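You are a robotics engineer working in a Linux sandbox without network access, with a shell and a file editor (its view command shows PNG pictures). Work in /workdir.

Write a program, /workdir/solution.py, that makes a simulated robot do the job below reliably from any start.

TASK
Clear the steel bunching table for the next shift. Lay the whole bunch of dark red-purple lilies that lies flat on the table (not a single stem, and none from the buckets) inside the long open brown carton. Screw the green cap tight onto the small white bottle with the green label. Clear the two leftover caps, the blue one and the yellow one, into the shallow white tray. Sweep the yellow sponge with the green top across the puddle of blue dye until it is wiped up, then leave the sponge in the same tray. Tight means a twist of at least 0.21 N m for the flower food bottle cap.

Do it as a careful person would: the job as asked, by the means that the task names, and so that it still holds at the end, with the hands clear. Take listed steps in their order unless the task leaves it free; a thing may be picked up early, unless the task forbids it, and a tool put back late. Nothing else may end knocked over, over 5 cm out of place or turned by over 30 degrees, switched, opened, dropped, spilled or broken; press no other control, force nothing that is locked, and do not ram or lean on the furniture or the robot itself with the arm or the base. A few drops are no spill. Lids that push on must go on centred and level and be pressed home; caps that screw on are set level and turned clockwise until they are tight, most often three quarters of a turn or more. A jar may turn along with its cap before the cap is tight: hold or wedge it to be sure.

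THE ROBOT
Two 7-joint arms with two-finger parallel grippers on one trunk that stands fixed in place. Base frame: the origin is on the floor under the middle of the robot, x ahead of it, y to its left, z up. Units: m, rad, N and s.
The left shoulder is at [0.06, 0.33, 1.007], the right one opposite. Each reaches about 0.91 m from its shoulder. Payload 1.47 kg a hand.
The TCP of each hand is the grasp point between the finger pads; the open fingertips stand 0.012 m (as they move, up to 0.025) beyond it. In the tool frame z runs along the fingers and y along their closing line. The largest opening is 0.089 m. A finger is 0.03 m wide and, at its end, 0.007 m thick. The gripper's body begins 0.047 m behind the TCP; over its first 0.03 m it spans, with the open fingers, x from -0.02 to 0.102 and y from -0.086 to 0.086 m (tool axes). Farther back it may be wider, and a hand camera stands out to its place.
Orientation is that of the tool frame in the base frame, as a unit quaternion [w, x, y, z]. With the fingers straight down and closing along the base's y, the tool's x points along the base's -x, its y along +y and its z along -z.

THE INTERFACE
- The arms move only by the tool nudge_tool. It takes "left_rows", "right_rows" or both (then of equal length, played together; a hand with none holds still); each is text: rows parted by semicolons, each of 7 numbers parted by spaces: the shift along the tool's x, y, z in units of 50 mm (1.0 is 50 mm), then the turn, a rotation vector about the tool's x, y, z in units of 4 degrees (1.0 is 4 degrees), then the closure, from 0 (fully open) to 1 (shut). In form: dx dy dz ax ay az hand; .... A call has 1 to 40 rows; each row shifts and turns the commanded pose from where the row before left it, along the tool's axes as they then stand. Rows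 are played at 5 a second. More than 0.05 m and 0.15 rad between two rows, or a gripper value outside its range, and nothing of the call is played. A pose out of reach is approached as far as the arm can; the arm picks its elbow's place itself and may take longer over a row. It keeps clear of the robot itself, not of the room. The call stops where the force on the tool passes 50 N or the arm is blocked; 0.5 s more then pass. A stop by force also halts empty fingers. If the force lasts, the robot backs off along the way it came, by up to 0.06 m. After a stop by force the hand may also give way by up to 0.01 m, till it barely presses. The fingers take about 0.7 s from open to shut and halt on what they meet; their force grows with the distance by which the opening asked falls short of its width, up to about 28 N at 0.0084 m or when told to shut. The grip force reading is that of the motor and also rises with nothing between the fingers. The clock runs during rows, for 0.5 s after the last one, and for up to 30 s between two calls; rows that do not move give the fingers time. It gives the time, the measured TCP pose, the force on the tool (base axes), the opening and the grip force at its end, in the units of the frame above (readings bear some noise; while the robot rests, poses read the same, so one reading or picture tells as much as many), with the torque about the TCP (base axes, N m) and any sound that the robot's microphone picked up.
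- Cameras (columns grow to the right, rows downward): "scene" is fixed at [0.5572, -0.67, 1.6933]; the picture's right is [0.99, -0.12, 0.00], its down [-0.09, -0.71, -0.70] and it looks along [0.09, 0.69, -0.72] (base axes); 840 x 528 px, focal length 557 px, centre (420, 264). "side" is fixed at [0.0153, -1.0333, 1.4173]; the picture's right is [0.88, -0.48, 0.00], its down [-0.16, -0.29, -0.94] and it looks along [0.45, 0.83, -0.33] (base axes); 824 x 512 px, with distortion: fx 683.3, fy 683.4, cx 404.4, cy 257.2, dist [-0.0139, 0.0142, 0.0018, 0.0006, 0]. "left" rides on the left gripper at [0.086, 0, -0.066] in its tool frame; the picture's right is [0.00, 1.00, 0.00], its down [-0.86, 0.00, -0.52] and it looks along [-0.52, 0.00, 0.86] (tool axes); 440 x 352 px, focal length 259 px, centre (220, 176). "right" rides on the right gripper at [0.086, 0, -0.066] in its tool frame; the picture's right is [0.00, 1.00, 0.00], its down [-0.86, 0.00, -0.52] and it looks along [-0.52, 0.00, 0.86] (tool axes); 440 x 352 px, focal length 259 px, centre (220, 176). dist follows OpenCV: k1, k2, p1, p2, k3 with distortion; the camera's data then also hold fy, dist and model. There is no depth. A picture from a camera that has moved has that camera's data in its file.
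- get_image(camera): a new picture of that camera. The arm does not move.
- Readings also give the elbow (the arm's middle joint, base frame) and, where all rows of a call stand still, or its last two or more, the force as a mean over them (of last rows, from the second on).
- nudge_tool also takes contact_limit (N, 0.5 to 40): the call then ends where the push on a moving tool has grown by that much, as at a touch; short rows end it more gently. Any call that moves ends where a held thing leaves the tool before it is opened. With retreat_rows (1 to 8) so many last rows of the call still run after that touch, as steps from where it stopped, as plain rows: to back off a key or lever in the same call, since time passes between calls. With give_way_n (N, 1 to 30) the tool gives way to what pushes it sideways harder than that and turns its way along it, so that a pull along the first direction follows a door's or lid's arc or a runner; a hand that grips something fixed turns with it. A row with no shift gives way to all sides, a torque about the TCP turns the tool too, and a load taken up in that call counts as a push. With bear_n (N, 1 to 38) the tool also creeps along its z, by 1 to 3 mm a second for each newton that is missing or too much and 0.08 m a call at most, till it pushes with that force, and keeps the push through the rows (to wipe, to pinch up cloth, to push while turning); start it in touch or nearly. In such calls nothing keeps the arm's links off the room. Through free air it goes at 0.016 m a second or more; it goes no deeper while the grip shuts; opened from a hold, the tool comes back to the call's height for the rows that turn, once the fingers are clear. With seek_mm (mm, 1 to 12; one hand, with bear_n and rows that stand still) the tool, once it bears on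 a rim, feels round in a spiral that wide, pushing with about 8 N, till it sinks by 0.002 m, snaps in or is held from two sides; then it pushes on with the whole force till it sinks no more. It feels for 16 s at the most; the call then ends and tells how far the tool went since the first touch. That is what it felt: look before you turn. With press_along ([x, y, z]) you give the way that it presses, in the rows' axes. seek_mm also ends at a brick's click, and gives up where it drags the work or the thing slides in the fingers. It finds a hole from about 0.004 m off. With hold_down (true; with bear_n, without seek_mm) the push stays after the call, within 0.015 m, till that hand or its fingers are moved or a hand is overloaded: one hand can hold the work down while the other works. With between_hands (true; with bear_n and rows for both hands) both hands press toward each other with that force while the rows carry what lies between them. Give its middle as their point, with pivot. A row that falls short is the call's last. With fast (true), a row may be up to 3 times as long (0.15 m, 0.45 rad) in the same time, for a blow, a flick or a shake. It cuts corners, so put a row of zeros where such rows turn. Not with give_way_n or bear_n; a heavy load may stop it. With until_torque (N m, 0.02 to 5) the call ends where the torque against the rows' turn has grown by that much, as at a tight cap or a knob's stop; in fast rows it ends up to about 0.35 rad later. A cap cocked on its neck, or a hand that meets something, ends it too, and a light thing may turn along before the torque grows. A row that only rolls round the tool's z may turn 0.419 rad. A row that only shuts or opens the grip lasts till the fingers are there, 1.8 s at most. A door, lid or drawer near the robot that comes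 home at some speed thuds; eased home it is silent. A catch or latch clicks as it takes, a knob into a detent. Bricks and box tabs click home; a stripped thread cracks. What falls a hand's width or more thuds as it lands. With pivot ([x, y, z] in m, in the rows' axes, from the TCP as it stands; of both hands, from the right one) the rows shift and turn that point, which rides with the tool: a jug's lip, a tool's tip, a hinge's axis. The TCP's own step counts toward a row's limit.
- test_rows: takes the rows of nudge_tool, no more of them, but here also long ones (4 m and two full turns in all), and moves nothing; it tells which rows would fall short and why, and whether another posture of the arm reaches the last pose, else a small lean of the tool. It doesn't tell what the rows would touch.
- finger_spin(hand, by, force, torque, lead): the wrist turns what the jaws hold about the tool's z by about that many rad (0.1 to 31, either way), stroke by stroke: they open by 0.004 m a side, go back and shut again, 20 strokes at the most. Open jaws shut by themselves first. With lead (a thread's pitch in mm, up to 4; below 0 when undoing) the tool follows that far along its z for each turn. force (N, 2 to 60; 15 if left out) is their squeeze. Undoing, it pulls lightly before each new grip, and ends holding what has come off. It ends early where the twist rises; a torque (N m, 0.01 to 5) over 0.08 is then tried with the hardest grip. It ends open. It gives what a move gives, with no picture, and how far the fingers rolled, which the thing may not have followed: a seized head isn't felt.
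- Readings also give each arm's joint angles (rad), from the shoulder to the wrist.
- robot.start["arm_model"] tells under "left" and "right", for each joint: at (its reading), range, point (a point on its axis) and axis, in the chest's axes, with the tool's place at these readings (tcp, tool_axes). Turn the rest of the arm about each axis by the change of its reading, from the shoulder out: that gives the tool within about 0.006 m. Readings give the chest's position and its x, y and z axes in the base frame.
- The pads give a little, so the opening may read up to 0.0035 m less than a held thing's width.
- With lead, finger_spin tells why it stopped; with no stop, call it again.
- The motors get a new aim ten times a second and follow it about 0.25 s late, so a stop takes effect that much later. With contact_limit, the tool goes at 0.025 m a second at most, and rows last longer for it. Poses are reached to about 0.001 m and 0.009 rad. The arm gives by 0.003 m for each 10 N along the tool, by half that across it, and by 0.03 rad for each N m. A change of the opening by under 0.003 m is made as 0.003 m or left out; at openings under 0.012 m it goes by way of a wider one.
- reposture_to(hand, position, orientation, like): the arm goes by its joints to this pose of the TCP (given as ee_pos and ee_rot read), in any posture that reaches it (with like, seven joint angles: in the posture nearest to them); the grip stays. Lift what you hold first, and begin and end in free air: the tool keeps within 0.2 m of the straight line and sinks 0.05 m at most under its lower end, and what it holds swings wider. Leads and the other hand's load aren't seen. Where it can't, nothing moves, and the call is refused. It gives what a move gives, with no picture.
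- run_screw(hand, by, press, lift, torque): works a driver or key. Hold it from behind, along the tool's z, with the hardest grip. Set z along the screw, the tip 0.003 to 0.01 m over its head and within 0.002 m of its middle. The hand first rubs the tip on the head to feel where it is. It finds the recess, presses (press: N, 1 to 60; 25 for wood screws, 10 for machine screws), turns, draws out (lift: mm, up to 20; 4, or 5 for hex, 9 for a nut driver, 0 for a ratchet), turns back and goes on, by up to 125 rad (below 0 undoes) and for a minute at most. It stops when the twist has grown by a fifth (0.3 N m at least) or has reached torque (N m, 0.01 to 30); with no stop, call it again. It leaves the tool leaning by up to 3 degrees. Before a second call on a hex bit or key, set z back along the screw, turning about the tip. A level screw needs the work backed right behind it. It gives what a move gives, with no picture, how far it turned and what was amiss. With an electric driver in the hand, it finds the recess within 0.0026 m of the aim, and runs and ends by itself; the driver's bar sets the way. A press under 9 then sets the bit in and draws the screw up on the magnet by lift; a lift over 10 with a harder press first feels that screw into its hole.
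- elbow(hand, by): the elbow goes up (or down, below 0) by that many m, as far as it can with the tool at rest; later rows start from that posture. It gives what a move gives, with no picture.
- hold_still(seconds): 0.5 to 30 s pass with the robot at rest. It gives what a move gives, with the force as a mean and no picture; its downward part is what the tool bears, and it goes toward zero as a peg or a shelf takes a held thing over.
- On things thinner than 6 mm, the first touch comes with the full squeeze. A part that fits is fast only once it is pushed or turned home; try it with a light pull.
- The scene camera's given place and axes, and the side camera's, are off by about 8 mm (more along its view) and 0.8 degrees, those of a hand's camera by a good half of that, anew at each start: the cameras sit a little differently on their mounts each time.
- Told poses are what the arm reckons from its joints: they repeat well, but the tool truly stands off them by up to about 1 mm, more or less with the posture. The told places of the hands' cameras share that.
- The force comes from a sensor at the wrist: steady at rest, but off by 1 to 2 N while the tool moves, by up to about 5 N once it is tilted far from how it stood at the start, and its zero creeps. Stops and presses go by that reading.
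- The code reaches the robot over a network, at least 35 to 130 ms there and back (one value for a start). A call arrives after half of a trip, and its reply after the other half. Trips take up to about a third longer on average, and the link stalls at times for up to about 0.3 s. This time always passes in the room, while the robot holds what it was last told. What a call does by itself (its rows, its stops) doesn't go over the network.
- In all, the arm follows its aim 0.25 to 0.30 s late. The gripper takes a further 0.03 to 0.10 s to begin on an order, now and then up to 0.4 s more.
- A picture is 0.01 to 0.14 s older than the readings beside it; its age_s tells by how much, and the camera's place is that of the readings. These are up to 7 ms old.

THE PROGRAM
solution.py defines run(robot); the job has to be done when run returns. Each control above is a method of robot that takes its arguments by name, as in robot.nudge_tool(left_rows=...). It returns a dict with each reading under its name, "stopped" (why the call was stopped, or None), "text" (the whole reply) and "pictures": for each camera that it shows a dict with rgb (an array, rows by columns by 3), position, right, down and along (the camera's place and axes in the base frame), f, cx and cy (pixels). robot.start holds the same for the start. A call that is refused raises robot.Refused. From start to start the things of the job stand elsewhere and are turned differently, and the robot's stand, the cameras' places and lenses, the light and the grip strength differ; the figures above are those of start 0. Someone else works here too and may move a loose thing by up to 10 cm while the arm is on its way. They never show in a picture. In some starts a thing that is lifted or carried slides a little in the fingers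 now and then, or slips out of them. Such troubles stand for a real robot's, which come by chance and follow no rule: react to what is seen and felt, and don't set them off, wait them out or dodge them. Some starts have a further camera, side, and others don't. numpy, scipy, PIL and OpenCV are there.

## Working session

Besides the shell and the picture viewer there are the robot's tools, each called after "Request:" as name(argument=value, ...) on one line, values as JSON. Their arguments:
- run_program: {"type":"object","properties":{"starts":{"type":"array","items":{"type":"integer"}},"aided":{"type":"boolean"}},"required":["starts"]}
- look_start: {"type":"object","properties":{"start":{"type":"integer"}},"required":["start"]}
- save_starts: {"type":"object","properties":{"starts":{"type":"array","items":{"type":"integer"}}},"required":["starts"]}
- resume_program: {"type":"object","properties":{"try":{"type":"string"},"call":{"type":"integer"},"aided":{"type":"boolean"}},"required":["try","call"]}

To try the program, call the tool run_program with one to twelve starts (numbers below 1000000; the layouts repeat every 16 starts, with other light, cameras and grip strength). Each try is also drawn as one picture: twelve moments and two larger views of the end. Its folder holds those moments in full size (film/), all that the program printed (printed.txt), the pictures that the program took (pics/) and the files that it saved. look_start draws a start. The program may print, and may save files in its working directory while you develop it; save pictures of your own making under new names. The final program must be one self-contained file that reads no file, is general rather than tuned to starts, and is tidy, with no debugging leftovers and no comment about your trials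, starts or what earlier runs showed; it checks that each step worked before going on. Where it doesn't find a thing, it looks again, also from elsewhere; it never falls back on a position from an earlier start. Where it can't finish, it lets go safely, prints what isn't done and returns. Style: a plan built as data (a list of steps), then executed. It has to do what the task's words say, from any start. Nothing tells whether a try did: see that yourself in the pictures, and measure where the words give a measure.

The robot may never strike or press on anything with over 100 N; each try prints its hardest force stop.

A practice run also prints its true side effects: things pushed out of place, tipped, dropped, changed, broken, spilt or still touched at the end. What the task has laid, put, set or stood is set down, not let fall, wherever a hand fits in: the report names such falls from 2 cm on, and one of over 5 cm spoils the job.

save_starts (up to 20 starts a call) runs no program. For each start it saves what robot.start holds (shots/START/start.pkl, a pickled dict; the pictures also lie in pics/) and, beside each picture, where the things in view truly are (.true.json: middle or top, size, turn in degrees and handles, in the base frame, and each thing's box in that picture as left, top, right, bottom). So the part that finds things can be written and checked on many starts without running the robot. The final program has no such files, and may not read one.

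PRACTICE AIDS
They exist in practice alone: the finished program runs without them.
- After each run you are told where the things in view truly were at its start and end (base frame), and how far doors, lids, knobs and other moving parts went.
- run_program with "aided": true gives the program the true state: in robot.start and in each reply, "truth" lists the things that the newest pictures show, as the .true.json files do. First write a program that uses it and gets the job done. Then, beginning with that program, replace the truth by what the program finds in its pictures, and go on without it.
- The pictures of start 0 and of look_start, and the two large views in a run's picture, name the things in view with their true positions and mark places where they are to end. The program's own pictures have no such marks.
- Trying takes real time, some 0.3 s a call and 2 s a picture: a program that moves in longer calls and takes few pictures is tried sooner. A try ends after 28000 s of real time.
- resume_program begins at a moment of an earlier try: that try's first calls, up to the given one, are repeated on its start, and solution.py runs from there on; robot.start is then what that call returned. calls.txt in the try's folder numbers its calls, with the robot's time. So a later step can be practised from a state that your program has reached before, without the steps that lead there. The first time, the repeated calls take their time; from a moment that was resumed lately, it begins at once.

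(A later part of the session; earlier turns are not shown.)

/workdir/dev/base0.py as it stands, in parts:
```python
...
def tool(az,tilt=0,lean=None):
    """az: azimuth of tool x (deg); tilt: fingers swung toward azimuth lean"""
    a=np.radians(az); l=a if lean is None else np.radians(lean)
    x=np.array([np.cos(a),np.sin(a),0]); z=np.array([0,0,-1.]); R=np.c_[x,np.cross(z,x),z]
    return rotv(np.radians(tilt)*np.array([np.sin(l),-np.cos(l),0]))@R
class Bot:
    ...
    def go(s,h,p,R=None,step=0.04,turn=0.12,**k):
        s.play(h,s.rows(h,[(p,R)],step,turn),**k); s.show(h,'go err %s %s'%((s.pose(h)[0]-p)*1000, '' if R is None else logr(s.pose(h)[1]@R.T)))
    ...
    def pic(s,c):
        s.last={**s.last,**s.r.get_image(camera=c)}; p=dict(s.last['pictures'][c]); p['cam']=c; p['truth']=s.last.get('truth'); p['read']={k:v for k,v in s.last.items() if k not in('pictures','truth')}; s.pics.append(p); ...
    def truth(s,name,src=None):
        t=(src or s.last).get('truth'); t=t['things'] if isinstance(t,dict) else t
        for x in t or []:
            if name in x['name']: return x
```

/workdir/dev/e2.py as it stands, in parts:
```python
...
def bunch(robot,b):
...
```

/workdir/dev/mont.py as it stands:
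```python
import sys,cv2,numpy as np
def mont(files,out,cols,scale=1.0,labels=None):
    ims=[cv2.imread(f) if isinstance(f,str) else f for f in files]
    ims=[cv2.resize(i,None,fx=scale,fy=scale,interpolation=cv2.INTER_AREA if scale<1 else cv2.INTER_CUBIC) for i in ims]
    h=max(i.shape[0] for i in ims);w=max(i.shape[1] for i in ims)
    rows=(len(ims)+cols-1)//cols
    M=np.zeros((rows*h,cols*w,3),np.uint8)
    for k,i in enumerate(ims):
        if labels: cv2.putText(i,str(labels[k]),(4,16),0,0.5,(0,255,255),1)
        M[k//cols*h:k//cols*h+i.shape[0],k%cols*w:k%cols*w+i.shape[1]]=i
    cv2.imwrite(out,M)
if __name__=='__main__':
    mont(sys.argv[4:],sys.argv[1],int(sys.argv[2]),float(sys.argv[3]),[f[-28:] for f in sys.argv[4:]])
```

Request:
run_program(starts=[11,0,1,2], aided=true)

```text
start 11: the program ran to its end; ended at 50 s after 39 calls; force stops 0; side effects: sponge was laid on the spill, not wiped over it; picture: runs/005_start11/film.png
truly, at the start (base frame, m): alstroemeria bunch middle [0.599, 0.373, 0.9], turned -88.0 degrees; open bouquet carton middle [0.9, -0.1, 0.922], turned -90.0 degrees; flower food bottle middle [0.731, -0.189, 0.944], turned -9.0 degrees; blue dye bottle cap middle [0.72, 0.14, 0.868], turned -90.0 degrees; ornament tray middle [0.63, -0.36, 0.877], turned 0.0 degrees; buffer bottle cap middle [0.72, 0.04, 0.868], turned -90.0 degrees; sponge middle [0.537, -0.105, 0.876]
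truly, at the end (base frame, m): alstroemeria bunch middle [0.598, 0.372, 0.9], turned -88.0 degrees; open bouquet carton middle [0.9, -0.1, 0.922], turned -90.0 degrees; flower food bottle middle [0.731, -0.189, 0.944], turned -9.0 degrees; blue dye bottle cap middle [0.72, 0.14, 0.868], turned -90.0 degrees; ornament tray middle [0.63, -0.36, 0.877], turned 0.0 degrees; buffer bottle cap middle [0.72, 0.04, 0.868], turned -90.0 degrees; sponge middle [0.537, -0.105, 0.876]; chrysanthemum bunch middle [0.771, 0.501, 1.137], turned 135.0 degrees; chrysanthemum bunch middle [0.771, 0.342, 1.137], turned -135.0 degrees; flower bucket middle [0.85, 0.421, 1.01], turned -90.0 degrees; chrysanthemum bunch middle [0.93, 0.501, 1.137], turned 45.0 degrees; chrysanthemum bunch middle [0.93, 0.342, 1.137], turned -45.0 degrees
grip 11.8 [0.598, 0.373, 0.9] 6 0.0 -0.02 0.0265 28.1  
0.02 12.8 [0.599, 0.372, 0.909] 3 -1.6 0.29 0.0265 27.7  
0.05 13.8 [0.599, 0.371, 0.925] 2 -2.1 0.15 0.0265 27.5  
0.09 15.4 [0.599, 0.372, 0.947] 7 -1.5 0.05 0.0265 28.2  
0.13 17.2 [0.598, 0.374, 0.971] 13 -2.1 0.09 0.0265 27.6  
down 18.7 [0.599, 0.371, 0.901] 5 -1.0 -0.14 0.0265 27.8  
grip 29.1 [0.599, 0.371, 0.9] 6 0.0 -0.01 0.0265 28.0  
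0.02 29.9 [0.599, 0.372, 0.916] 6 -3.1 0.49 0.0265 27.8  
0.05 30.9 [0.599, 0.371, 0.949] 6 -3.1 0.45 0.0265 27.6  
0.09 31.7 [0.597, 0.371, 0.986] 6 -3.0 0.52 0.0265 28.2  
0.13 32.8 [0.598, 0.372, 1.028] 6 -3.2 0.46 0.0265 27.8  
down 34.2 [0.599, 0.372, 0.903] 6 -2.7 0.48 0.0265 27.9  
grip 43.0 [0.598, 0.372, 0.9] 6 0.0 0.08 0.0268 27.5  
0.02 43.9 [0.599, 0.371, 0.916] 6 -2.9 0.11 0.0268 27.8  
0.05 44.7 [0.598, 0.371, 0.947] 6 -3.7 0.07 0.0268 27.6  
0.09 45.6 [0.598, 0.373, 0.987] 6 -3.0 0.14 0.0268 27.5  
0.13 46.6 [0.598, 0.373, 1.027] 6 -3.4 0.1 0.0268 27.5  
down 48.0 [0.598, 0.372, 0.903] 6 -2.5 0.13 0.0268 28.3

start 0: the program ran to its end; ended at 52 s after 39 calls; force stops 0; side effects: sponge was laid on the spill, not wiped over it; picture: runs/005_start0/film.png
truly, at the start (base frame, m): alstroemeria bunch middle [0.549, 0.473, 0.9], turned -88.0 degrees; open bouquet carton middle [0.85, 0.0, 0.922], turned -90.0 degrees; flower food bottle middle [0.634, -0.089, 0.944], turned -45.0 degrees; blue dye bottle cap middle [0.67, 0.24, 0.868], turned -90.0 degrees; ornament tray middle [0.58, -0.26, 0.877], turned 0.0 degrees; buffer bottle cap middle [0.67, 0.14, 0.868], turned -90.0 degrees; sponge middle [0.517, -0.089, 0.876]
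truly, at the end (base frame, m): alstroemeria bunch middle [0.548, 0.471, 0.9], turned -87.0 degrees; open bouquet carton middle [0.85, 0.0, 0.922], turned -90.0 degrees; flower food bottle middle [0.634, -0.089, 0.944], turned -45.0 degrees; blue dye bottle cap middle [0.67, 0.24, 0.868], turned -90.0 degrees; ornament tray middle [0.58, -0.26, 0.877], turned 0.0 degrees; buffer bottle cap middle [0.67, 0.14, 0.868], turned -90.0 degrees; sponge middle [0.517, -0.089, 0.876]; chrysanthemum bunch middle [0.721, 0.601, 1.137], turned 135.0 degrees; chrysanthemum bunch middle [0.721, 0.442, 1.137], turned -135.0 degrees; flower bucket middle [0.8, 0.521, 1.01], turned -90.0 degrees; chrysanthemum bunch middle [0.88, 0.601, 1.137], turned 45.0 degrees; chrysanthemum bunch middle [0.88, 0.442, 1.137], turned -45.0 degrees
grip 13.7 [0.548, 0.473, 0.9] 6 0.2 -0.04 0.0263 27.1  
0.02 14.7 [0.549, 0.472, 0.909] 3 -1.9 0.3 0.0263 27.2  
0.05 15.6 [0.549, 0.471, 0.925] 2 -1.8 0.14 0.0266 26.7  
0.09 17.4 [0.549, 0.473, 0.947] 7 -1.4 -0.2 0.0266 26.5  
0.13 18.5 [0.55, 0.474, 0.971] 13 -2.0 0.13 0.0266 26.9  
down 19.9 [0.549, 0.472, 0.902] 5 -0.5 -0.2 0.0263 27.1  
grip 29.4 [0.55, 0.473, 0.9] 6 0.4 -0.18 0.0263 27.9  
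0.02 30.4 [0.549, 0.472, 0.913] 5 -2.9 0.5 0.0263 27.5  
0.05 32.0 [0.548, 0.473, 0.944] 5 -2.7 0.46 0.0263 27.8  
0.09 33.0 [0.549, 0.472, 0.979] 3 -2.3 0.48 0.0263 28.0  
0.13 34.0 [0.55, 0.472, 1.018] 3 -2.9 0.45 0.0263 27.7  
down 35.4 [0.548, 0.472, 0.901] 5 -0.1 -0.52 0.0263 27.6  
grip 44.1 [0.547, 0.472, 0.9] 6 0.5 -0.07 0.0263 28.3  
0.02 45.9 [0.549, 0.471, 0.917] 6 -2.7 0.08 0.0263 27.8  
0.05 46.7 [0.547, 0.472, 0.948] 6 -2.9 0.04 0.0263 27.7  
0.09 47.5 [0.548, 0.471, 0.986] 6 -3.2 0.1 0.0263 28.3  
0.13 48.5 [0.547, 0.472, 1.027] 6 -2.9 0.06 0.0263 28.7  
down 49.9 [0.548, 0.471, 0.902] 6 -2.3 0.1 0.0263 28.2

start 1: the program ran to its end; ended at 48 s after 39 calls; force stops 0; side effects: sponge was laid on the spill, not wiped over it; picture: runs/005_start1/film.png
truly, at the start (base frame, m): alstroemeria bunch middle [0.549, 0.423, 0.9], turned -88.0 degrees; open bouquet carton middle [0.85, -0.05, 0.922], turned -90.0 degrees; flower food bottle middle [0.672, -0.165, 0.944], turned 165.0 degrees; blue dye bottle cap middle [0.67, 0.19, 0.868], turned -90.0 degrees; ornament tray middle [0.58, -0.31, 0.877], turned 0.0 degrees; buffer bottle cap middle [0.67, 0.09, 0.868], turned -90.0 degrees; sponge middle [0.528, -0.156, 0.876]
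truly, at the end (base frame, m): alstroemeria bunch middle [0.549, 0.422, 0.9], turned -88.0 degrees; open bouquet carton middle [0.85, -0.05, 0.922], turned -90.0 degrees; flower food bottle middle [0.672, -0.165, 0.944], turned 165.0 degrees; blue dye bottle cap middle [0.67, 0.19, 0.868], turned -90.0 degrees; ornament tray middle [0.58, -0.31, 0.877], turned 0.0 degrees; buffer bottle cap middle [0.67, 0.09, 0.868], turned -90.0 degrees; sponge middle [0.528, -0.156, 0.876]; chrysanthemum bunch middle [0.721, 0.551, 1.137], turned 135.0 degrees; chrysanthemum bunch middle [0.721, 0.392, 1.137], turned -135.0 degrees; flower bucket middle [0.8, 0.471, 1.01], turned -90.0 degrees; chrysanthemum bunch middle [0.88, 0.551, 1.137], turned 45.0 degrees; chrysanthemum bunch middle [0.88, 0.392, 1.137], turned -45.0 degrees
grip 11.7 [0.549, 0.423, 0.9] 6 0.3 0.1 0.0264 27.9  
0.02 12.8 [0.548, 0.423, 0.913] 4 -2.2 0.51 0.0264 28.0  
0.05 13.7 [0.549, 0.422, 0.939] 3 -2.2 0.51 0.0264 27.6  
0.09 14.7 [0.548, 0.422, 0.948] 7 -0.6 0.03 0.0264 27.6  
0.13 15.6 [0.549, 0.423, 0.97] 13 -1.4 0.15 0.0264 27.7  
down 17.0 [0.55, 0.422, 0.902] 5 -0.3 -0.14 0.0264 27.9  
grip 25.6 [0.551, 0.422, 0.9] 6 0.4 -0.04 0.0264 28.0  
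0.02 26.6 [0.549, 0.422, 0.914] 5 -2.6 0.45 0.0264 28.1  
0.05 27.5 [0.549, 0.423, 0.947] 6 -3.1 0.49 0.0264 28.2  
0.09 28.5 [0.549, 0.422, 0.986] 5 -3.0 0.49 0.0264 28.2  
0.13 29.5 [0.55, 0.422, 1.027] 6 -2.9 0.53 0.0264 27.8  
down 30.9 [0.55, 0.422, 0.901] 5 0.4 -0.6 0.0264 28.1  
grip 40.2 [0.549, 0.422, 0.9] 6 0.0 0.03 0.0269 26.2  
0.02 41.2 [0.548, 0.423, 0.917] 5 -2.6 0.11 0.0269 26.0  
0.05 42.0 [0.55, 0.423, 0.947] 6 -2.8 0.13 0.0269 26.3  
0.09 43.0 [0.549, 0.421, 0.987] 6 -3.3 0.08 0.0269 26.3  
0.13 44.0 [0.549, 0.423, 1.028] 6 -2.7 0.14 0.0269 25.7  
down 45.5 [0.549, 0.423, 0.903] 6 -2.6 0.16 0.0269 26.2

start 2: the program ran to its end; ended at 50 s after 39 calls; force stops 0; side effects: sponge was laid on the spill, not wiped over it; picture: runs/005_start2/film.png
truly, at the start (base frame, m): alstroemeria bunch middle [0.599, 0.423, 0.9], turned -88.0 degrees; open bouquet carton middle [0.9, -0.05, 0.922], turned -90.0 degrees; flower food bottle middle [0.67, -0.124, 0.944], turned 18.0 degrees; blue dye bottle cap middle [0.72, 0.19, 0.868], turned -90.0 degrees; ornament tray middle [0.63, -0.31, 0.877], turned 0.0 degrees; buffer bottle cap middle [0.72, 0.09, 0.868], turned -90.0 degrees; sponge middle [0.544, -0.081, 0.876]
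truly, at the end (base frame, m): alstroemeria bunch middle [0.598, 0.426, 0.9], turned -88.0 degrees; open bouquet carton middle [0.9, -0.05, 0.922], turned -90.0 degrees; flower food bottle middle [0.67, -0.124, 0.944], turned 18.0 degrees; blue dye bottle cap middle [0.72, 0.19, 0.868], turned -90.0 degrees; ornament tray middle [0.63, -0.31, 0.877], turned 0.0 degrees; buffer bottle cap middle [0.72, 0.09, 0.868], turned -90.0 degrees; sponge middle [0.544, -0.081, 0.876]; chrysanthemum bunch middle [0.771, 0.551, 1.137], turned 135.0 degrees; chrysanthemum bunch middle [0.771, 0.392, 1.137], turned -135.0 degrees; flower bucket middle [0.85, 0.471, 1.01], turned -90.0 degrees; chrysanthemum bunch middle [0.93, 0.551, 1.137], turned 45.0 degrees; chrysanthemum bunch middle [0.93, 0.392, 1.137], turned -45.0 degrees
grip 11.7 [0.599, 0.423, 0.9] 6 0.2 0.06 0.0264 27.0  
0.02 13.2 [0.598, 0.423, 0.909] 3 -1.8 0.21 0.0264 27.3  
0.05 14.2 [0.6, 0.422, 0.928] 1 -2.1 0.48 0.0264 28.1  
0.09 15.3 [0.601, 0.424, 0.948] 7 -2.1 0.09 0.0264 27.8  
0.13 16.5 [0.599, 0.424, 0.971] 13 -1.0 -0.01 0.0264 28.4  
down 18.7 [0.598, 0.425, 0.902] 5 -1.3 -0.05 0.0264 27.1  
grip 27.4 [0.598, 0.426, 0.9] 6 0.2 -0.03 0.0264 27.5  
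0.02 28.4 [0.598, 0.426, 0.913] 5 -2.4 0.49 0.0264 27.9  
0.05 29.2 [0.599, 0.427, 0.945] 5 -2.9 0.53 0.0264 27.7  
0.09 30.4 [0.599, 0.426, 0.984] 5 -2.4 0.47 0.0264 27.6  
0.13 31.9 [0.597, 0.426, 1.02] 4 -2.7 0.51 0.0264 28.4  
down 33.4 [0.598, 0.427, 0.902] 5 -1.3 0.08 0.0264 28.3  
grip 42.7 [0.598, 0.426, 0.9] 6 0.4 0.03 0.0264 27.8  
0.02 43.6 [0.597, 0.425, 0.916] 5 -2.6 0.12 0.0264 27.7  
0.05 44.6 [0.598, 0.424, 0.946] 6 -2.2 0.13 0.0264 27.8  
0.09 45.4 [0.598, 0.425, 0.984] 6 -2.8 0.13 0.0264 27.6  
0.13 46.6 [0.599, 0.426, 1.027] 6 -2.8 0.11 0.0264 28.0  
down 48.0 [0.597, 0.425, 0.902] 6 -2.5 0.12 0.0264 28.2
```

```bash
cd /workdir
cat > dev/e4.py <<'E'
def aim(target,dist,R):
    cam=np.array([.086,0,-.066]); al=np.array([-.40,0,.917])
    return np.array(target)-R@(cam+dist*al)
def run(robot):
    b=Bot(robot); b.show=lambda *a:None
    c=np.array(b.truth('carton')['centre']); t=np.array([c[0]-.183,c[1]+.14,.876])
    b.go('right',[.38,-.40,1.22],tool(100,15,0)); b.go('right',[.42,-.42,1.22],tool(15,40)); b.pic('right')
    b.go('left',[.38,.40,1.22],tool(-100,15,0)); b.go('left',[.44,.42,1.22],tool(0,38)); b.pic('left')
    for h,s in(('left',1),('right',-1)):
        b.go(h,[.52,.12*s,1.22],tool(0,38)); b.pic(h)
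        b.go(h,[.70,c[1]+.12*s,1.20],tool(0,42)); b.pic(h)
        az=-20 if s>0 else 35
        for da,tilt,lean,d in((0,45,0,.28),(-85,22,-40,.30),(85,22,40,.30),(0,12,0,.30)):
            R=tool(az+da,tilt,az+lean); p=aim(t+[0,-.04,0],d,R)
            S=np.array([.06,.33*s,1.007])
            for i in range(5):
                z=R[:,2]; dd=p-.247*z-S; a=dd@z; e=np.hypot(a,np.linalg.norm(dd-a*z)-.076)-.62
                if e>0: p[:2]-=e*dd[:2]/np.linalg.norm(dd[:2])
            b.go(h,p,R); b.pic(h)
        b.go(h,[.42,.42*s,1.22],tool(0,38))
E
cat dev/base0.py dev/e4.py > solution.py
```

```text
(no output)
```

Request:
run_program(starts=[1,4,6,11,12,13,14,15], aided=true)

```text
start 1: the program ran to its end; ended at 58 s after 32 calls; force stops 0; side effects: sponge was laid on the spill, not wiped over it; picture: runs/006_start1/film.png
truly, at the start (base frame, m): alstroemeria bunch middle [0.549, 0.423, 0.9], turned -88.0 degrees; open bouquet carton middle [0.85, -0.05, 0.922], turned -90.0 degrees; flower food bottle middle [0.672, -0.165, 0.944], turned 165.0 degrees; blue dye bottle cap middle [0.67, 0.19, 0.868], turned -90.0 degrees; ornament tray middle [0.58, -0.31, 0.877], turned 0.0 degrees; buffer bottle cap middle [0.67, 0.09, 0.868], turned -90.0 degrees; sponge middle [0.528, -0.156, 0.876]
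truly, at the end (base frame, m): alstroemeria bunch middle [0.549, 0.423, 0.9], turned -88.0 degrees; open bouquet carton middle [0.85, -0.05, 0.922], turned -90.0 degrees; flower food bottle middle [0.672, -0.165, 0.944], turned 165.0 degrees; blue dye bottle cap middle [0.67, 0.19, 0.868], turned -90.0 degrees; ornament tray middle [0.58, -0.31, 0.877], turned 0.0 degrees; buffer bottle cap middle [0.67, 0.09, 0.868], turned -90.0 degrees; sponge middle [0.528, -0.156, 0.876]; chrysanthemum bunch middle [0.721, 0.392, 1.137], turned -135.0 degrees; daisy bunch middle [0.72, -0.499, 1.137], turned 135.0 degrees; chrysanthemum bunch middle [0.721, 0.551, 1.137], turned 135.0 degrees; daisy bunch middle [0.72, -0.659, 1.137], turned -135.0 degrees; flower bucket middle [0.8, 0.471, 1.01], turned -90.0 degrees

start 4: the program ran to its end; ended at 57 s after 32 calls; force stops 0; side effects: sponge was laid on the spill, not wiped over it; picture: runs/006_start4/film.png
truly, at the start (base frame, m): alstroemeria bunch middle [0.599, 0.473, 0.9], turned -88.0 degrees; open bouquet carton middle [0.9, 0.0, 0.922], turned -90.0 degrees; flower food bottle middle [0.678, -0.034, 0.944], turned -75.0 degrees; blue dye bottle cap middle [0.72, 0.24, 0.868], turned -90.0 degrees; ornament tray middle [0.63, -0.26, 0.877], turned 0.0 degrees; buffer bottle cap middle [0.72, 0.14, 0.868], turned -90.0 degrees; sponge middle [0.577, -0.017, 0.876]
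truly, at the end (base frame, m): alstroemeria bunch middle [0.599, 0.473, 0.9], turned -88.0 degrees; open bouquet carton middle [0.9, 0.0, 0.922], turned -90.0 degrees; flower food bottle middle [0.678, -0.034, 0.944], turned -75.0 degrees; blue dye bottle cap middle [0.72, 0.24, 0.868], turned -90.0 degrees; ornament tray middle [0.63, -0.26, 0.877], turned 0.0 degrees; buffer bottle cap middle [0.72, 0.14, 0.868], turned -90.0 degrees; sponge middle [0.577, -0.017, 0.876]; daisy bunch middle [0.77, -0.449, 1.137], turned 135.0 degrees; chrysanthemum bunch middle [0.771, 0.442, 1.137], turned -135.0 degrees; chrysanthemum bunch middle [0.771, 0.601, 1.137], turned 135.0 degrees; daisy bunch middle [0.77, -0.609, 1.137], turned -135.0 degrees

start 6: the program ran to its end; ended at 60 s after 32 calls; force stops 0; side effects: sponge was laid on the spill, not wiped over it; picture: runs/006_start6/film.png
truly, at the start (base frame, m): alstroemeria bunch middle [0.549, 0.423, 0.9], turned -88.0 degrees; open bouquet carton middle [0.85, -0.05, 0.922], turned -90.0 degrees; flower food bottle middle [0.609, -0.099, 0.944], turned 83.0 degrees; blue dye bottle cap middle [0.67, 0.19, 0.868], turned -90.0 degrees; ornament tray middle [0.589, -0.252, 0.877], turned 1.0 degrees; buffer bottle cap middle [0.67, 0.09, 0.868], turned -90.0 degrees; sponge middle [0.52, -0.11, 0.876]
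truly, at the end (base frame, m): alstroemeria bunch middle [0.549, 0.423, 0.9], turned -88.0 degrees; open bouquet carton middle [0.85, -0.05, 0.922], turned -90.0 degrees; flower food bottle middle [0.609, -0.099, 0.944], turned 83.0 degrees; blue dye bottle cap middle [0.67, 0.19, 0.868], turned -90.0 degrees; ornament tray middle [0.589, -0.252, 0.877], turned 1.0 degrees; buffer bottle cap middle [0.67, 0.09, 0.868], turned -90.0 degrees; sponge middle [0.52, -0.11, 0.876]; chrysanthemum bunch middle [0.721, 0.392, 1.137], turned -135.0 degrees; daisy bunch middle [0.72, -0.499, 1.137], turned 135.0 degrees; chrysanthemum bunch middle [0.721, 0.551, 1.137], turned 135.0 degrees; daisy bunch middle [0.72, -0.659, 1.137], turned -135.0 degrees; flower bucket middle [0.8, 0.471, 1.01], turned -90.0 degrees

start 11: the program ran to its end; ended at 61 s after 32 calls; force stops 0; side effects: sponge was laid on the spill, not wiped over it; picture: runs/006_start11/film.png
truly, at the start (base frame, m): alstroemeria bunch middle [0.599, 0.373, 0.9], turned -88.0 degrees; open bouquet carton middle [0.9, -0.1, 0.922], turned -90.0 degrees; flower food bottle middle [0.731, -0.189, 0.944], turned -9.0 degrees; blue dye bottle cap middle [0.72, 0.14, 0.868], turned -90.0 degrees; ornament tray middle [0.63, -0.36, 0.877], turned 0.0 degrees; buffer bottle cap middle [0.72, 0.04, 0.868], turned -90.0 degrees; sponge middle [0.537, -0.105, 0.876]
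truly, at the end (base frame, m): alstroemeria bunch middle [0.599, 0.373, 0.9], turned -88.0 degrees; open bouquet carton middle [0.9, -0.1, 0.922], turned -90.0 degrees; flower food bottle middle [0.731, -0.189, 0.944], turned -9.0 degrees; blue dye bottle cap middle [0.72, 0.14, 0.868], turned -90.0 degrees; ornament tray middle [0.63, -0.36, 0.877], turned 0.0 degrees; buffer bottle cap middle [0.72, 0.04, 0.868], turned -90.0 degrees; sponge middle [0.537, -0.105, 0.876]; chrysanthemum bunch middle [0.771, 0.342, 1.137], turned -135.0 degrees; chrysanthemum bunch middle [0.771, 0.501, 1.137], turned 135.0 degrees; daisy bunch middle [0.77, -0.549, 1.137], turned 135.0 degrees

start 12: the program ran to its end; ended at 61 s after 32 calls; force stops 0; side effects: sponge was laid on the spill, not wiped over it; picture: runs/006_start12/film.png
truly, at the start (base frame, m): alstroemeria bunch middle [0.549, 0.423, 0.9], turned -88.0 degrees; open bouquet carton middle [0.85, -0.05, 0.922], turned -90.0 degrees; flower food bottle middle [0.607, -0.097, 0.944], turned -88.0 degrees; blue dye bottle cap middle [0.67, 0.19, 0.868], turned -90.0 degrees; ornament tray middle [0.598, -0.271, 0.877], turned -91.0 degrees; buffer bottle cap middle [0.67, 0.09, 0.868], turned -90.0 degrees; sponge middle [0.516, -0.083, 0.876]
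truly, at the end (base frame, m): alstroemeria bunch middle [0.549, 0.423, 0.9], turned -88.0 degrees; open bouquet carton middle [0.85, -0.05, 0.922], turned -90.0 degrees; flower food bottle middle [0.607, -0.097, 0.944], turned -88.0 degrees; blue dye bottle cap middle [0.67, 0.19, 0.868], turned -90.0 degrees; ornament tray middle [0.598, -0.271, 0.877], turned -91.0 degrees; buffer bottle cap middle [0.67, 0.09, 0.868], turned -90.0 degrees; sponge middle [0.516, -0.083, 0.876]; chrysanthemum bunch middle [0.721, 0.392, 1.137], turned -135.0 degrees; daisy bunch middle [0.72, -0.499, 1.137], turned 135.0 degrees; chrysanthemum bunch middle [0.721, 0.551, 1.137], turned 135.0 degrees; daisy bunch middle [0.72, -0.659, 1.137], turned -135.0 degrees; flower bucket middle [0.8, 0.471, 1.01], turned -90.0 degrees

start 13: the program ran to its end; ended at 59 s after 32 calls; force stops 0; side effects: sponge was laid on the spill, not wiped over it; picture: runs/006_start13/film.png
truly, at the start (base frame, m): alstroemeria bunch middle [0.549, 0.473, 0.9], turned -88.0 degrees; open bouquet carton middle [0.85, 0.0, 0.922], turned -90.0 degrees; flower food bottle middle [0.634, -0.067, 0.944], turned 40.0 degrees; blue dye bottle cap middle [0.67, 0.24, 0.868], turned -90.0 degrees; ornament tray middle [0.611, -0.225, 0.877], turned -1.0 degrees; buffer bottle cap middle [0.67, 0.14, 0.868], turned -90.0 degrees; sponge middle [0.491, -0.055, 0.876]
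truly, at the end (base frame, m): alstroemeria bunch middle [0.549, 0.473, 0.9], turned -88.0 degrees; open bouquet carton middle [0.85, 0.0, 0.922], turned -90.0 degrees; flower food bottle middle [0.634, -0.067, 0.944], turned 40.0 degrees; blue dye bottle cap middle [0.67, 0.24, 0.868], turned -90.0 degrees; ornament tray middle [0.611, -0.225, 0.877], turned -1.0 degrees; buffer bottle cap middle [0.67, 0.14, 0.868], turned -90.0 degrees; sponge middle [0.491, -0.055, 0.876]; chrysanthemum bunch middle [0.721, 0.442, 1.137], turned -135.0 degrees; daisy bunch middle [0.72, -0.449, 1.137], turned 135.0 degrees; chrysanthemum bunch middle [0.721, 0.601, 1.137], turned 135.0 degrees

start 14: the program ran to its end; ended at 60 s after 32 calls; force stops 0; side effects: sponge was laid on the spill, not wiped over it; picture: runs/006_start14/film.png
truly, at the start (base frame, m): alstroemeria bunch middle [0.549, 0.423, 0.9], turned -88.0 degrees; open bouquet carton middle [0.85, -0.05, 0.922], turned -90.0 degrees; flower food bottle middle [0.617, -0.089, 0.944], turned 111.0 degrees; blue dye bottle cap middle [0.67, 0.19, 0.868], turned -90.0 degrees; ornament tray middle [0.551, -0.275, 0.877], turned 3.0 degrees; buffer bottle cap middle [0.67, 0.09, 0.868], turned -90.0 degrees; sponge middle [0.498, -0.1, 0.876]; chrysanthemum bunch middle [0.721, 0.392, 1.137], turned -135.0 degrees
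truly, at the end (base frame, m): alstroemeria bunch middle [0.549, 0.423, 0.9], turned -88.0 degrees; open bouquet carton middle [0.85, -0.05, 0.922], turned -90.0 degrees; flower food bottle middle [0.617, -0.089, 0.944], turned 111.0 degrees; blue dye bottle cap middle [0.67, 0.19, 0.868], turned -90.0 degrees; ornament tray middle [0.551, -0.275, 0.877], turned 3.0 degrees; buffer bottle cap middle [0.67, 0.09, 0.868], turned -90.0 degrees; sponge middle [0.498, -0.1, 0.876]; chrysanthemum bunch middle [0.721, 0.392, 1.137], turned -135.0 degrees; daisy bunch middle [0.72, -0.499, 1.137], turned 135.0 degrees; chrysanthemum bunch middle [0.721, 0.551, 1.137], turned 135.0 degrees; daisy bunch middle [0.72, -0.659, 1.137], turned -135.0 degrees; flower bucket middle [0.8, 0.471, 1.01], turned -90.0 degrees

start 15: the program ran to its end; ended at 60 s after 32 calls; force stops 0; side effects: sponge was laid on the spill, not wiped over it; picture: runs/006_start15/film.png
truly, at the start (base frame, m): alstroemeria bunch middle [0.599, 0.423, 0.9], turned -88.0 degrees; open bouquet carton middle [0.9, -0.05, 0.922], turned -90.0 degrees; flower food bottle middle [0.687, -0.168, 0.944], turned 75.0 degrees; blue dye bottle cap middle [0.72, 0.19, 0.868], turned -90.0 degrees; ornament tray middle [0.63, -0.31, 0.877], turned 0.0 degrees; buffer bottle cap middle [0.72, 0.09, 0.868], turned -90.0 degrees; sponge middle [0.539, -0.17, 0.876]
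truly, at the end (base frame, m): alstroemeria bunch middle [0.599, 0.423, 0.9], turned -88.0 degrees; open bouquet carton middle [0.9, -0.05, 0.922], turned -90.0 degrees; flower food bottle middle [0.687, -0.168, 0.944], turned 75.0 degrees; blue dye bottle cap middle [0.72, 0.19, 0.868], turned -90.0 degrees; ornament tray middle [0.63, -0.31, 0.877], turned 0.0 degrees; buffer bottle cap middle [0.72, 0.09, 0.868], turned -90.0 degrees; sponge middle [0.539, -0.17, 0.876]; chrysanthemum bunch middle [0.771, 0.392, 1.137], turned -135.0 degrees; daisy bunch middle [0.77, -0.499, 1.137], turned 135.0 degrees; chrysanthemum bunch middle [0.771, 0.551, 1.137], turned 135.0 degrees; daisy bunch middle [0.77, -0.659, 1.137], turned -135.0 degrees
```

```bash
cd /workdir; python3 dev/mont.py out/a.png 5 0.8 $(ls runs/006_start4/pics/*.png | grep -v /000_)
```

```text
(no output)
```

View /workdir/out/a.png

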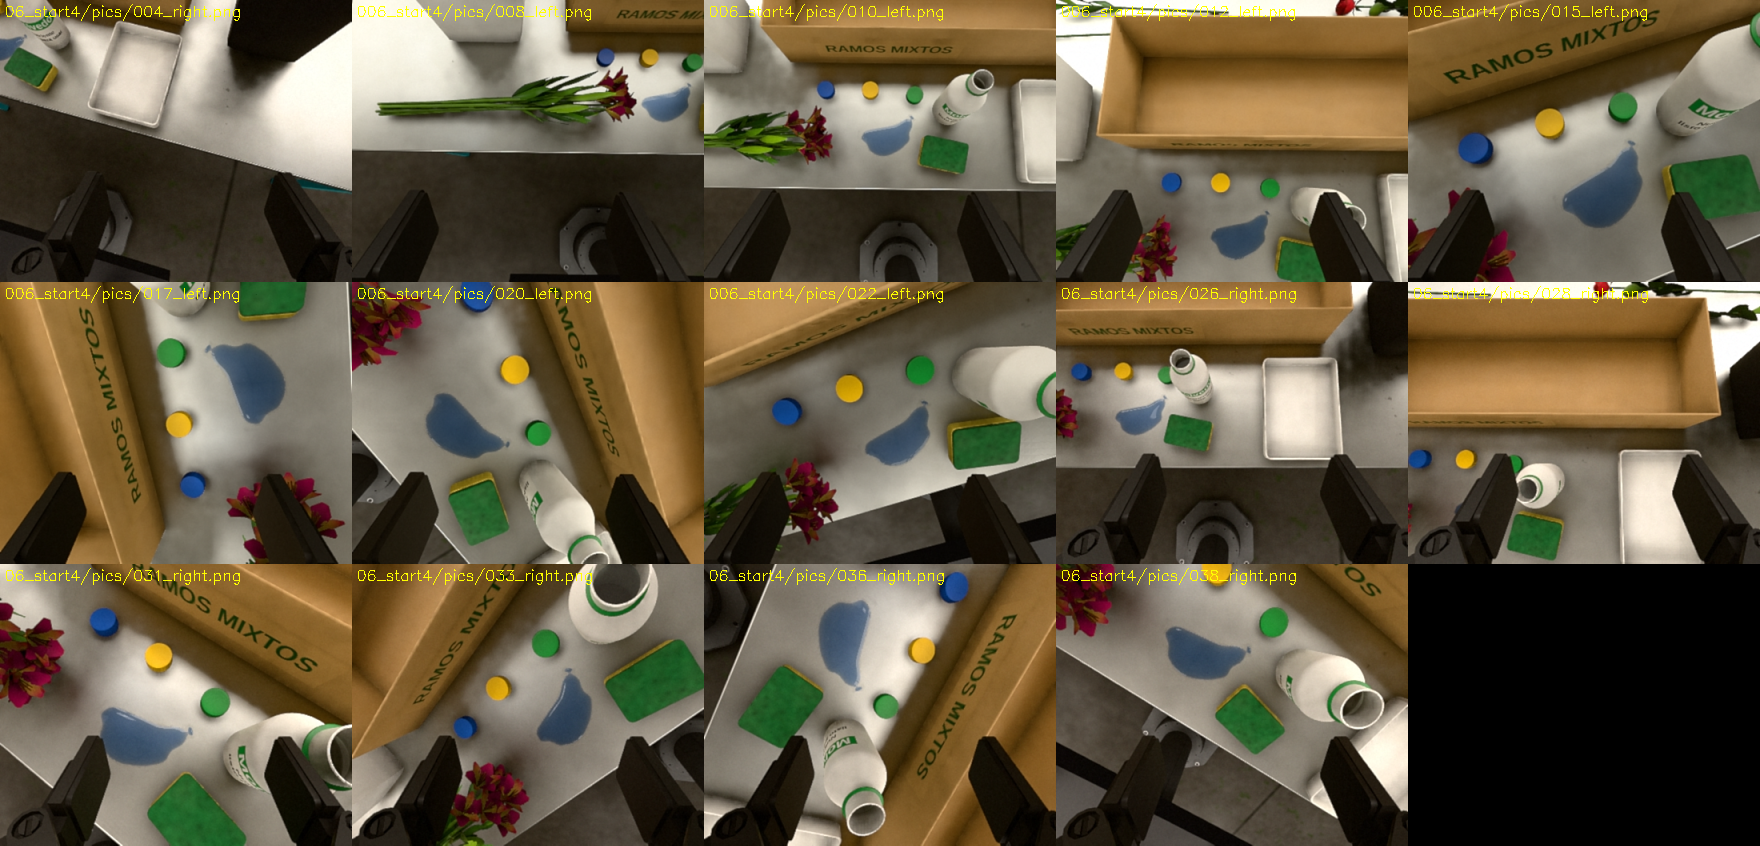

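```bash
cd /workdir; cat > dev/t2.py <<'E'
import sys; sys.path.insert(0,'dev')
from base0 import *
from mont import mont
import glob
def proj(p,P):
    d=np.array(P)-p['position']; z=d@p['along']; return np.stack([p['cx']+p['f']*(d@p['right'])/z,p['cy']+p['f']*(d@p['down'])/z],-1)
S={};ims=[]
for r in sorted(glob.glob('runs/006*')):
    P=pickle.load(open(r+'/pics.pkl','rb')); T={t['name']:t for p in P for t in p['truth']}
    c=np.array(T['open bouquet carton']['centre'])*[1,1,0]
    pts={'blue':c+[-.18,.24,.876],'yellow':c+[-.18,.14,.876],'green':c+[-.19,.04,.876],'puddle':c+[-.3,.1,.86],'sponge':np.array(T['sponge']['centre'])+[0,0,.016],'wall':c+[-.11,-.2,.96],'wall2':c+[-.11,.28,.93],'floor':c+[0.04,0,.86],'lily':c+[-.29,.23,.96],'table':c+[-.235,.17,.86],'shadow':c+[-.125,.2,.86],'tray':T['ornament tray']['centre'],'stem':c+[-.303,.55,.9]}
    for p in P:
        hsv=cv2.cvtColor(cv2.blur(p['rgb'],(3,3)),cv2.COLOR_RGB2HSV)
        for k,v in pts.items():
            u=proj(p,v).astype(int)
            if 5<u[0]<435 and 5<u[1]<215: S.setdefault(k,[]).append(hsv[u[1],u[0]])
    ims+=[P[2]['rgb'][:260,:,::-1].copy(),P[8]['rgb'][:260,:,::-1].copy()]
for k,v in S.items(): print(k,len(v),np.percentile(v,[0,5,50,95,100],axis=0).T.astype(int).tolist())
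mont(ims,'out/a.png',4)
E
python3 dev/t2.py
```

```text
green 90 [[17, 58, 66, 69, 84], [6, 81, 161, 218, 247], [95, 114, 137, 188, 221]]
sponge 24 [[57, 61, 66, 70, 70], [137, 138, 158, 176, 189], [83, 84, 93, 124, 128]]
wall 22 [[16, 17, 18, 19, 19], [112, 118, 130, 159, 163], [105, 114, 142, 167, 172]]
tray 18 [[0, 13, 28, 98, 99], [0, 3, 8, 47, 53], [204, 205, 243, 255, 255]]
blue 73 [[107, 107, 109, 111, 112], [104, 141, 204, 230, 235], [98, 111, 143, 179, 193]]
yellow 90 [[20, 21, 23, 24, 25], [170, 177, 217, 250, 253], [140, 175, 211, 248, 255]]
puddle 68 [[103, 104, 106, 107, 108], [72, 89, 124, 153, 162], [69, 78, 100, 147, 180]]
wall2 47 [[17, 17, 18, 19, 20], [83, 110, 152, 172, 183], [65, 95, 123, 143, 151]]
lily 33 [[1, 1, 102, 178, 179], [7, 16, 227, 255, 255], [22, 30, 55, 204, 242]]
table 89 [[11, 15, 30, 106, 177], [3, 6, 16, 59, 167], [75, 107, 161, 224, 255]]
shadow 78 [[14, 17, 19, 23, 50], [8, 38, 140, 202, 214], [45, 52, 73, 109, 125]]
stem 9 [[40, 40, 42, 45, 45], [151, 160, 192, 203, 207], [64, 66, 87, 100, 103]]
floor 54 [[15, 15, 17, 18, 19], [107, 114, 142, 164, 169], [106, 117, 155, 191, 215]]
```

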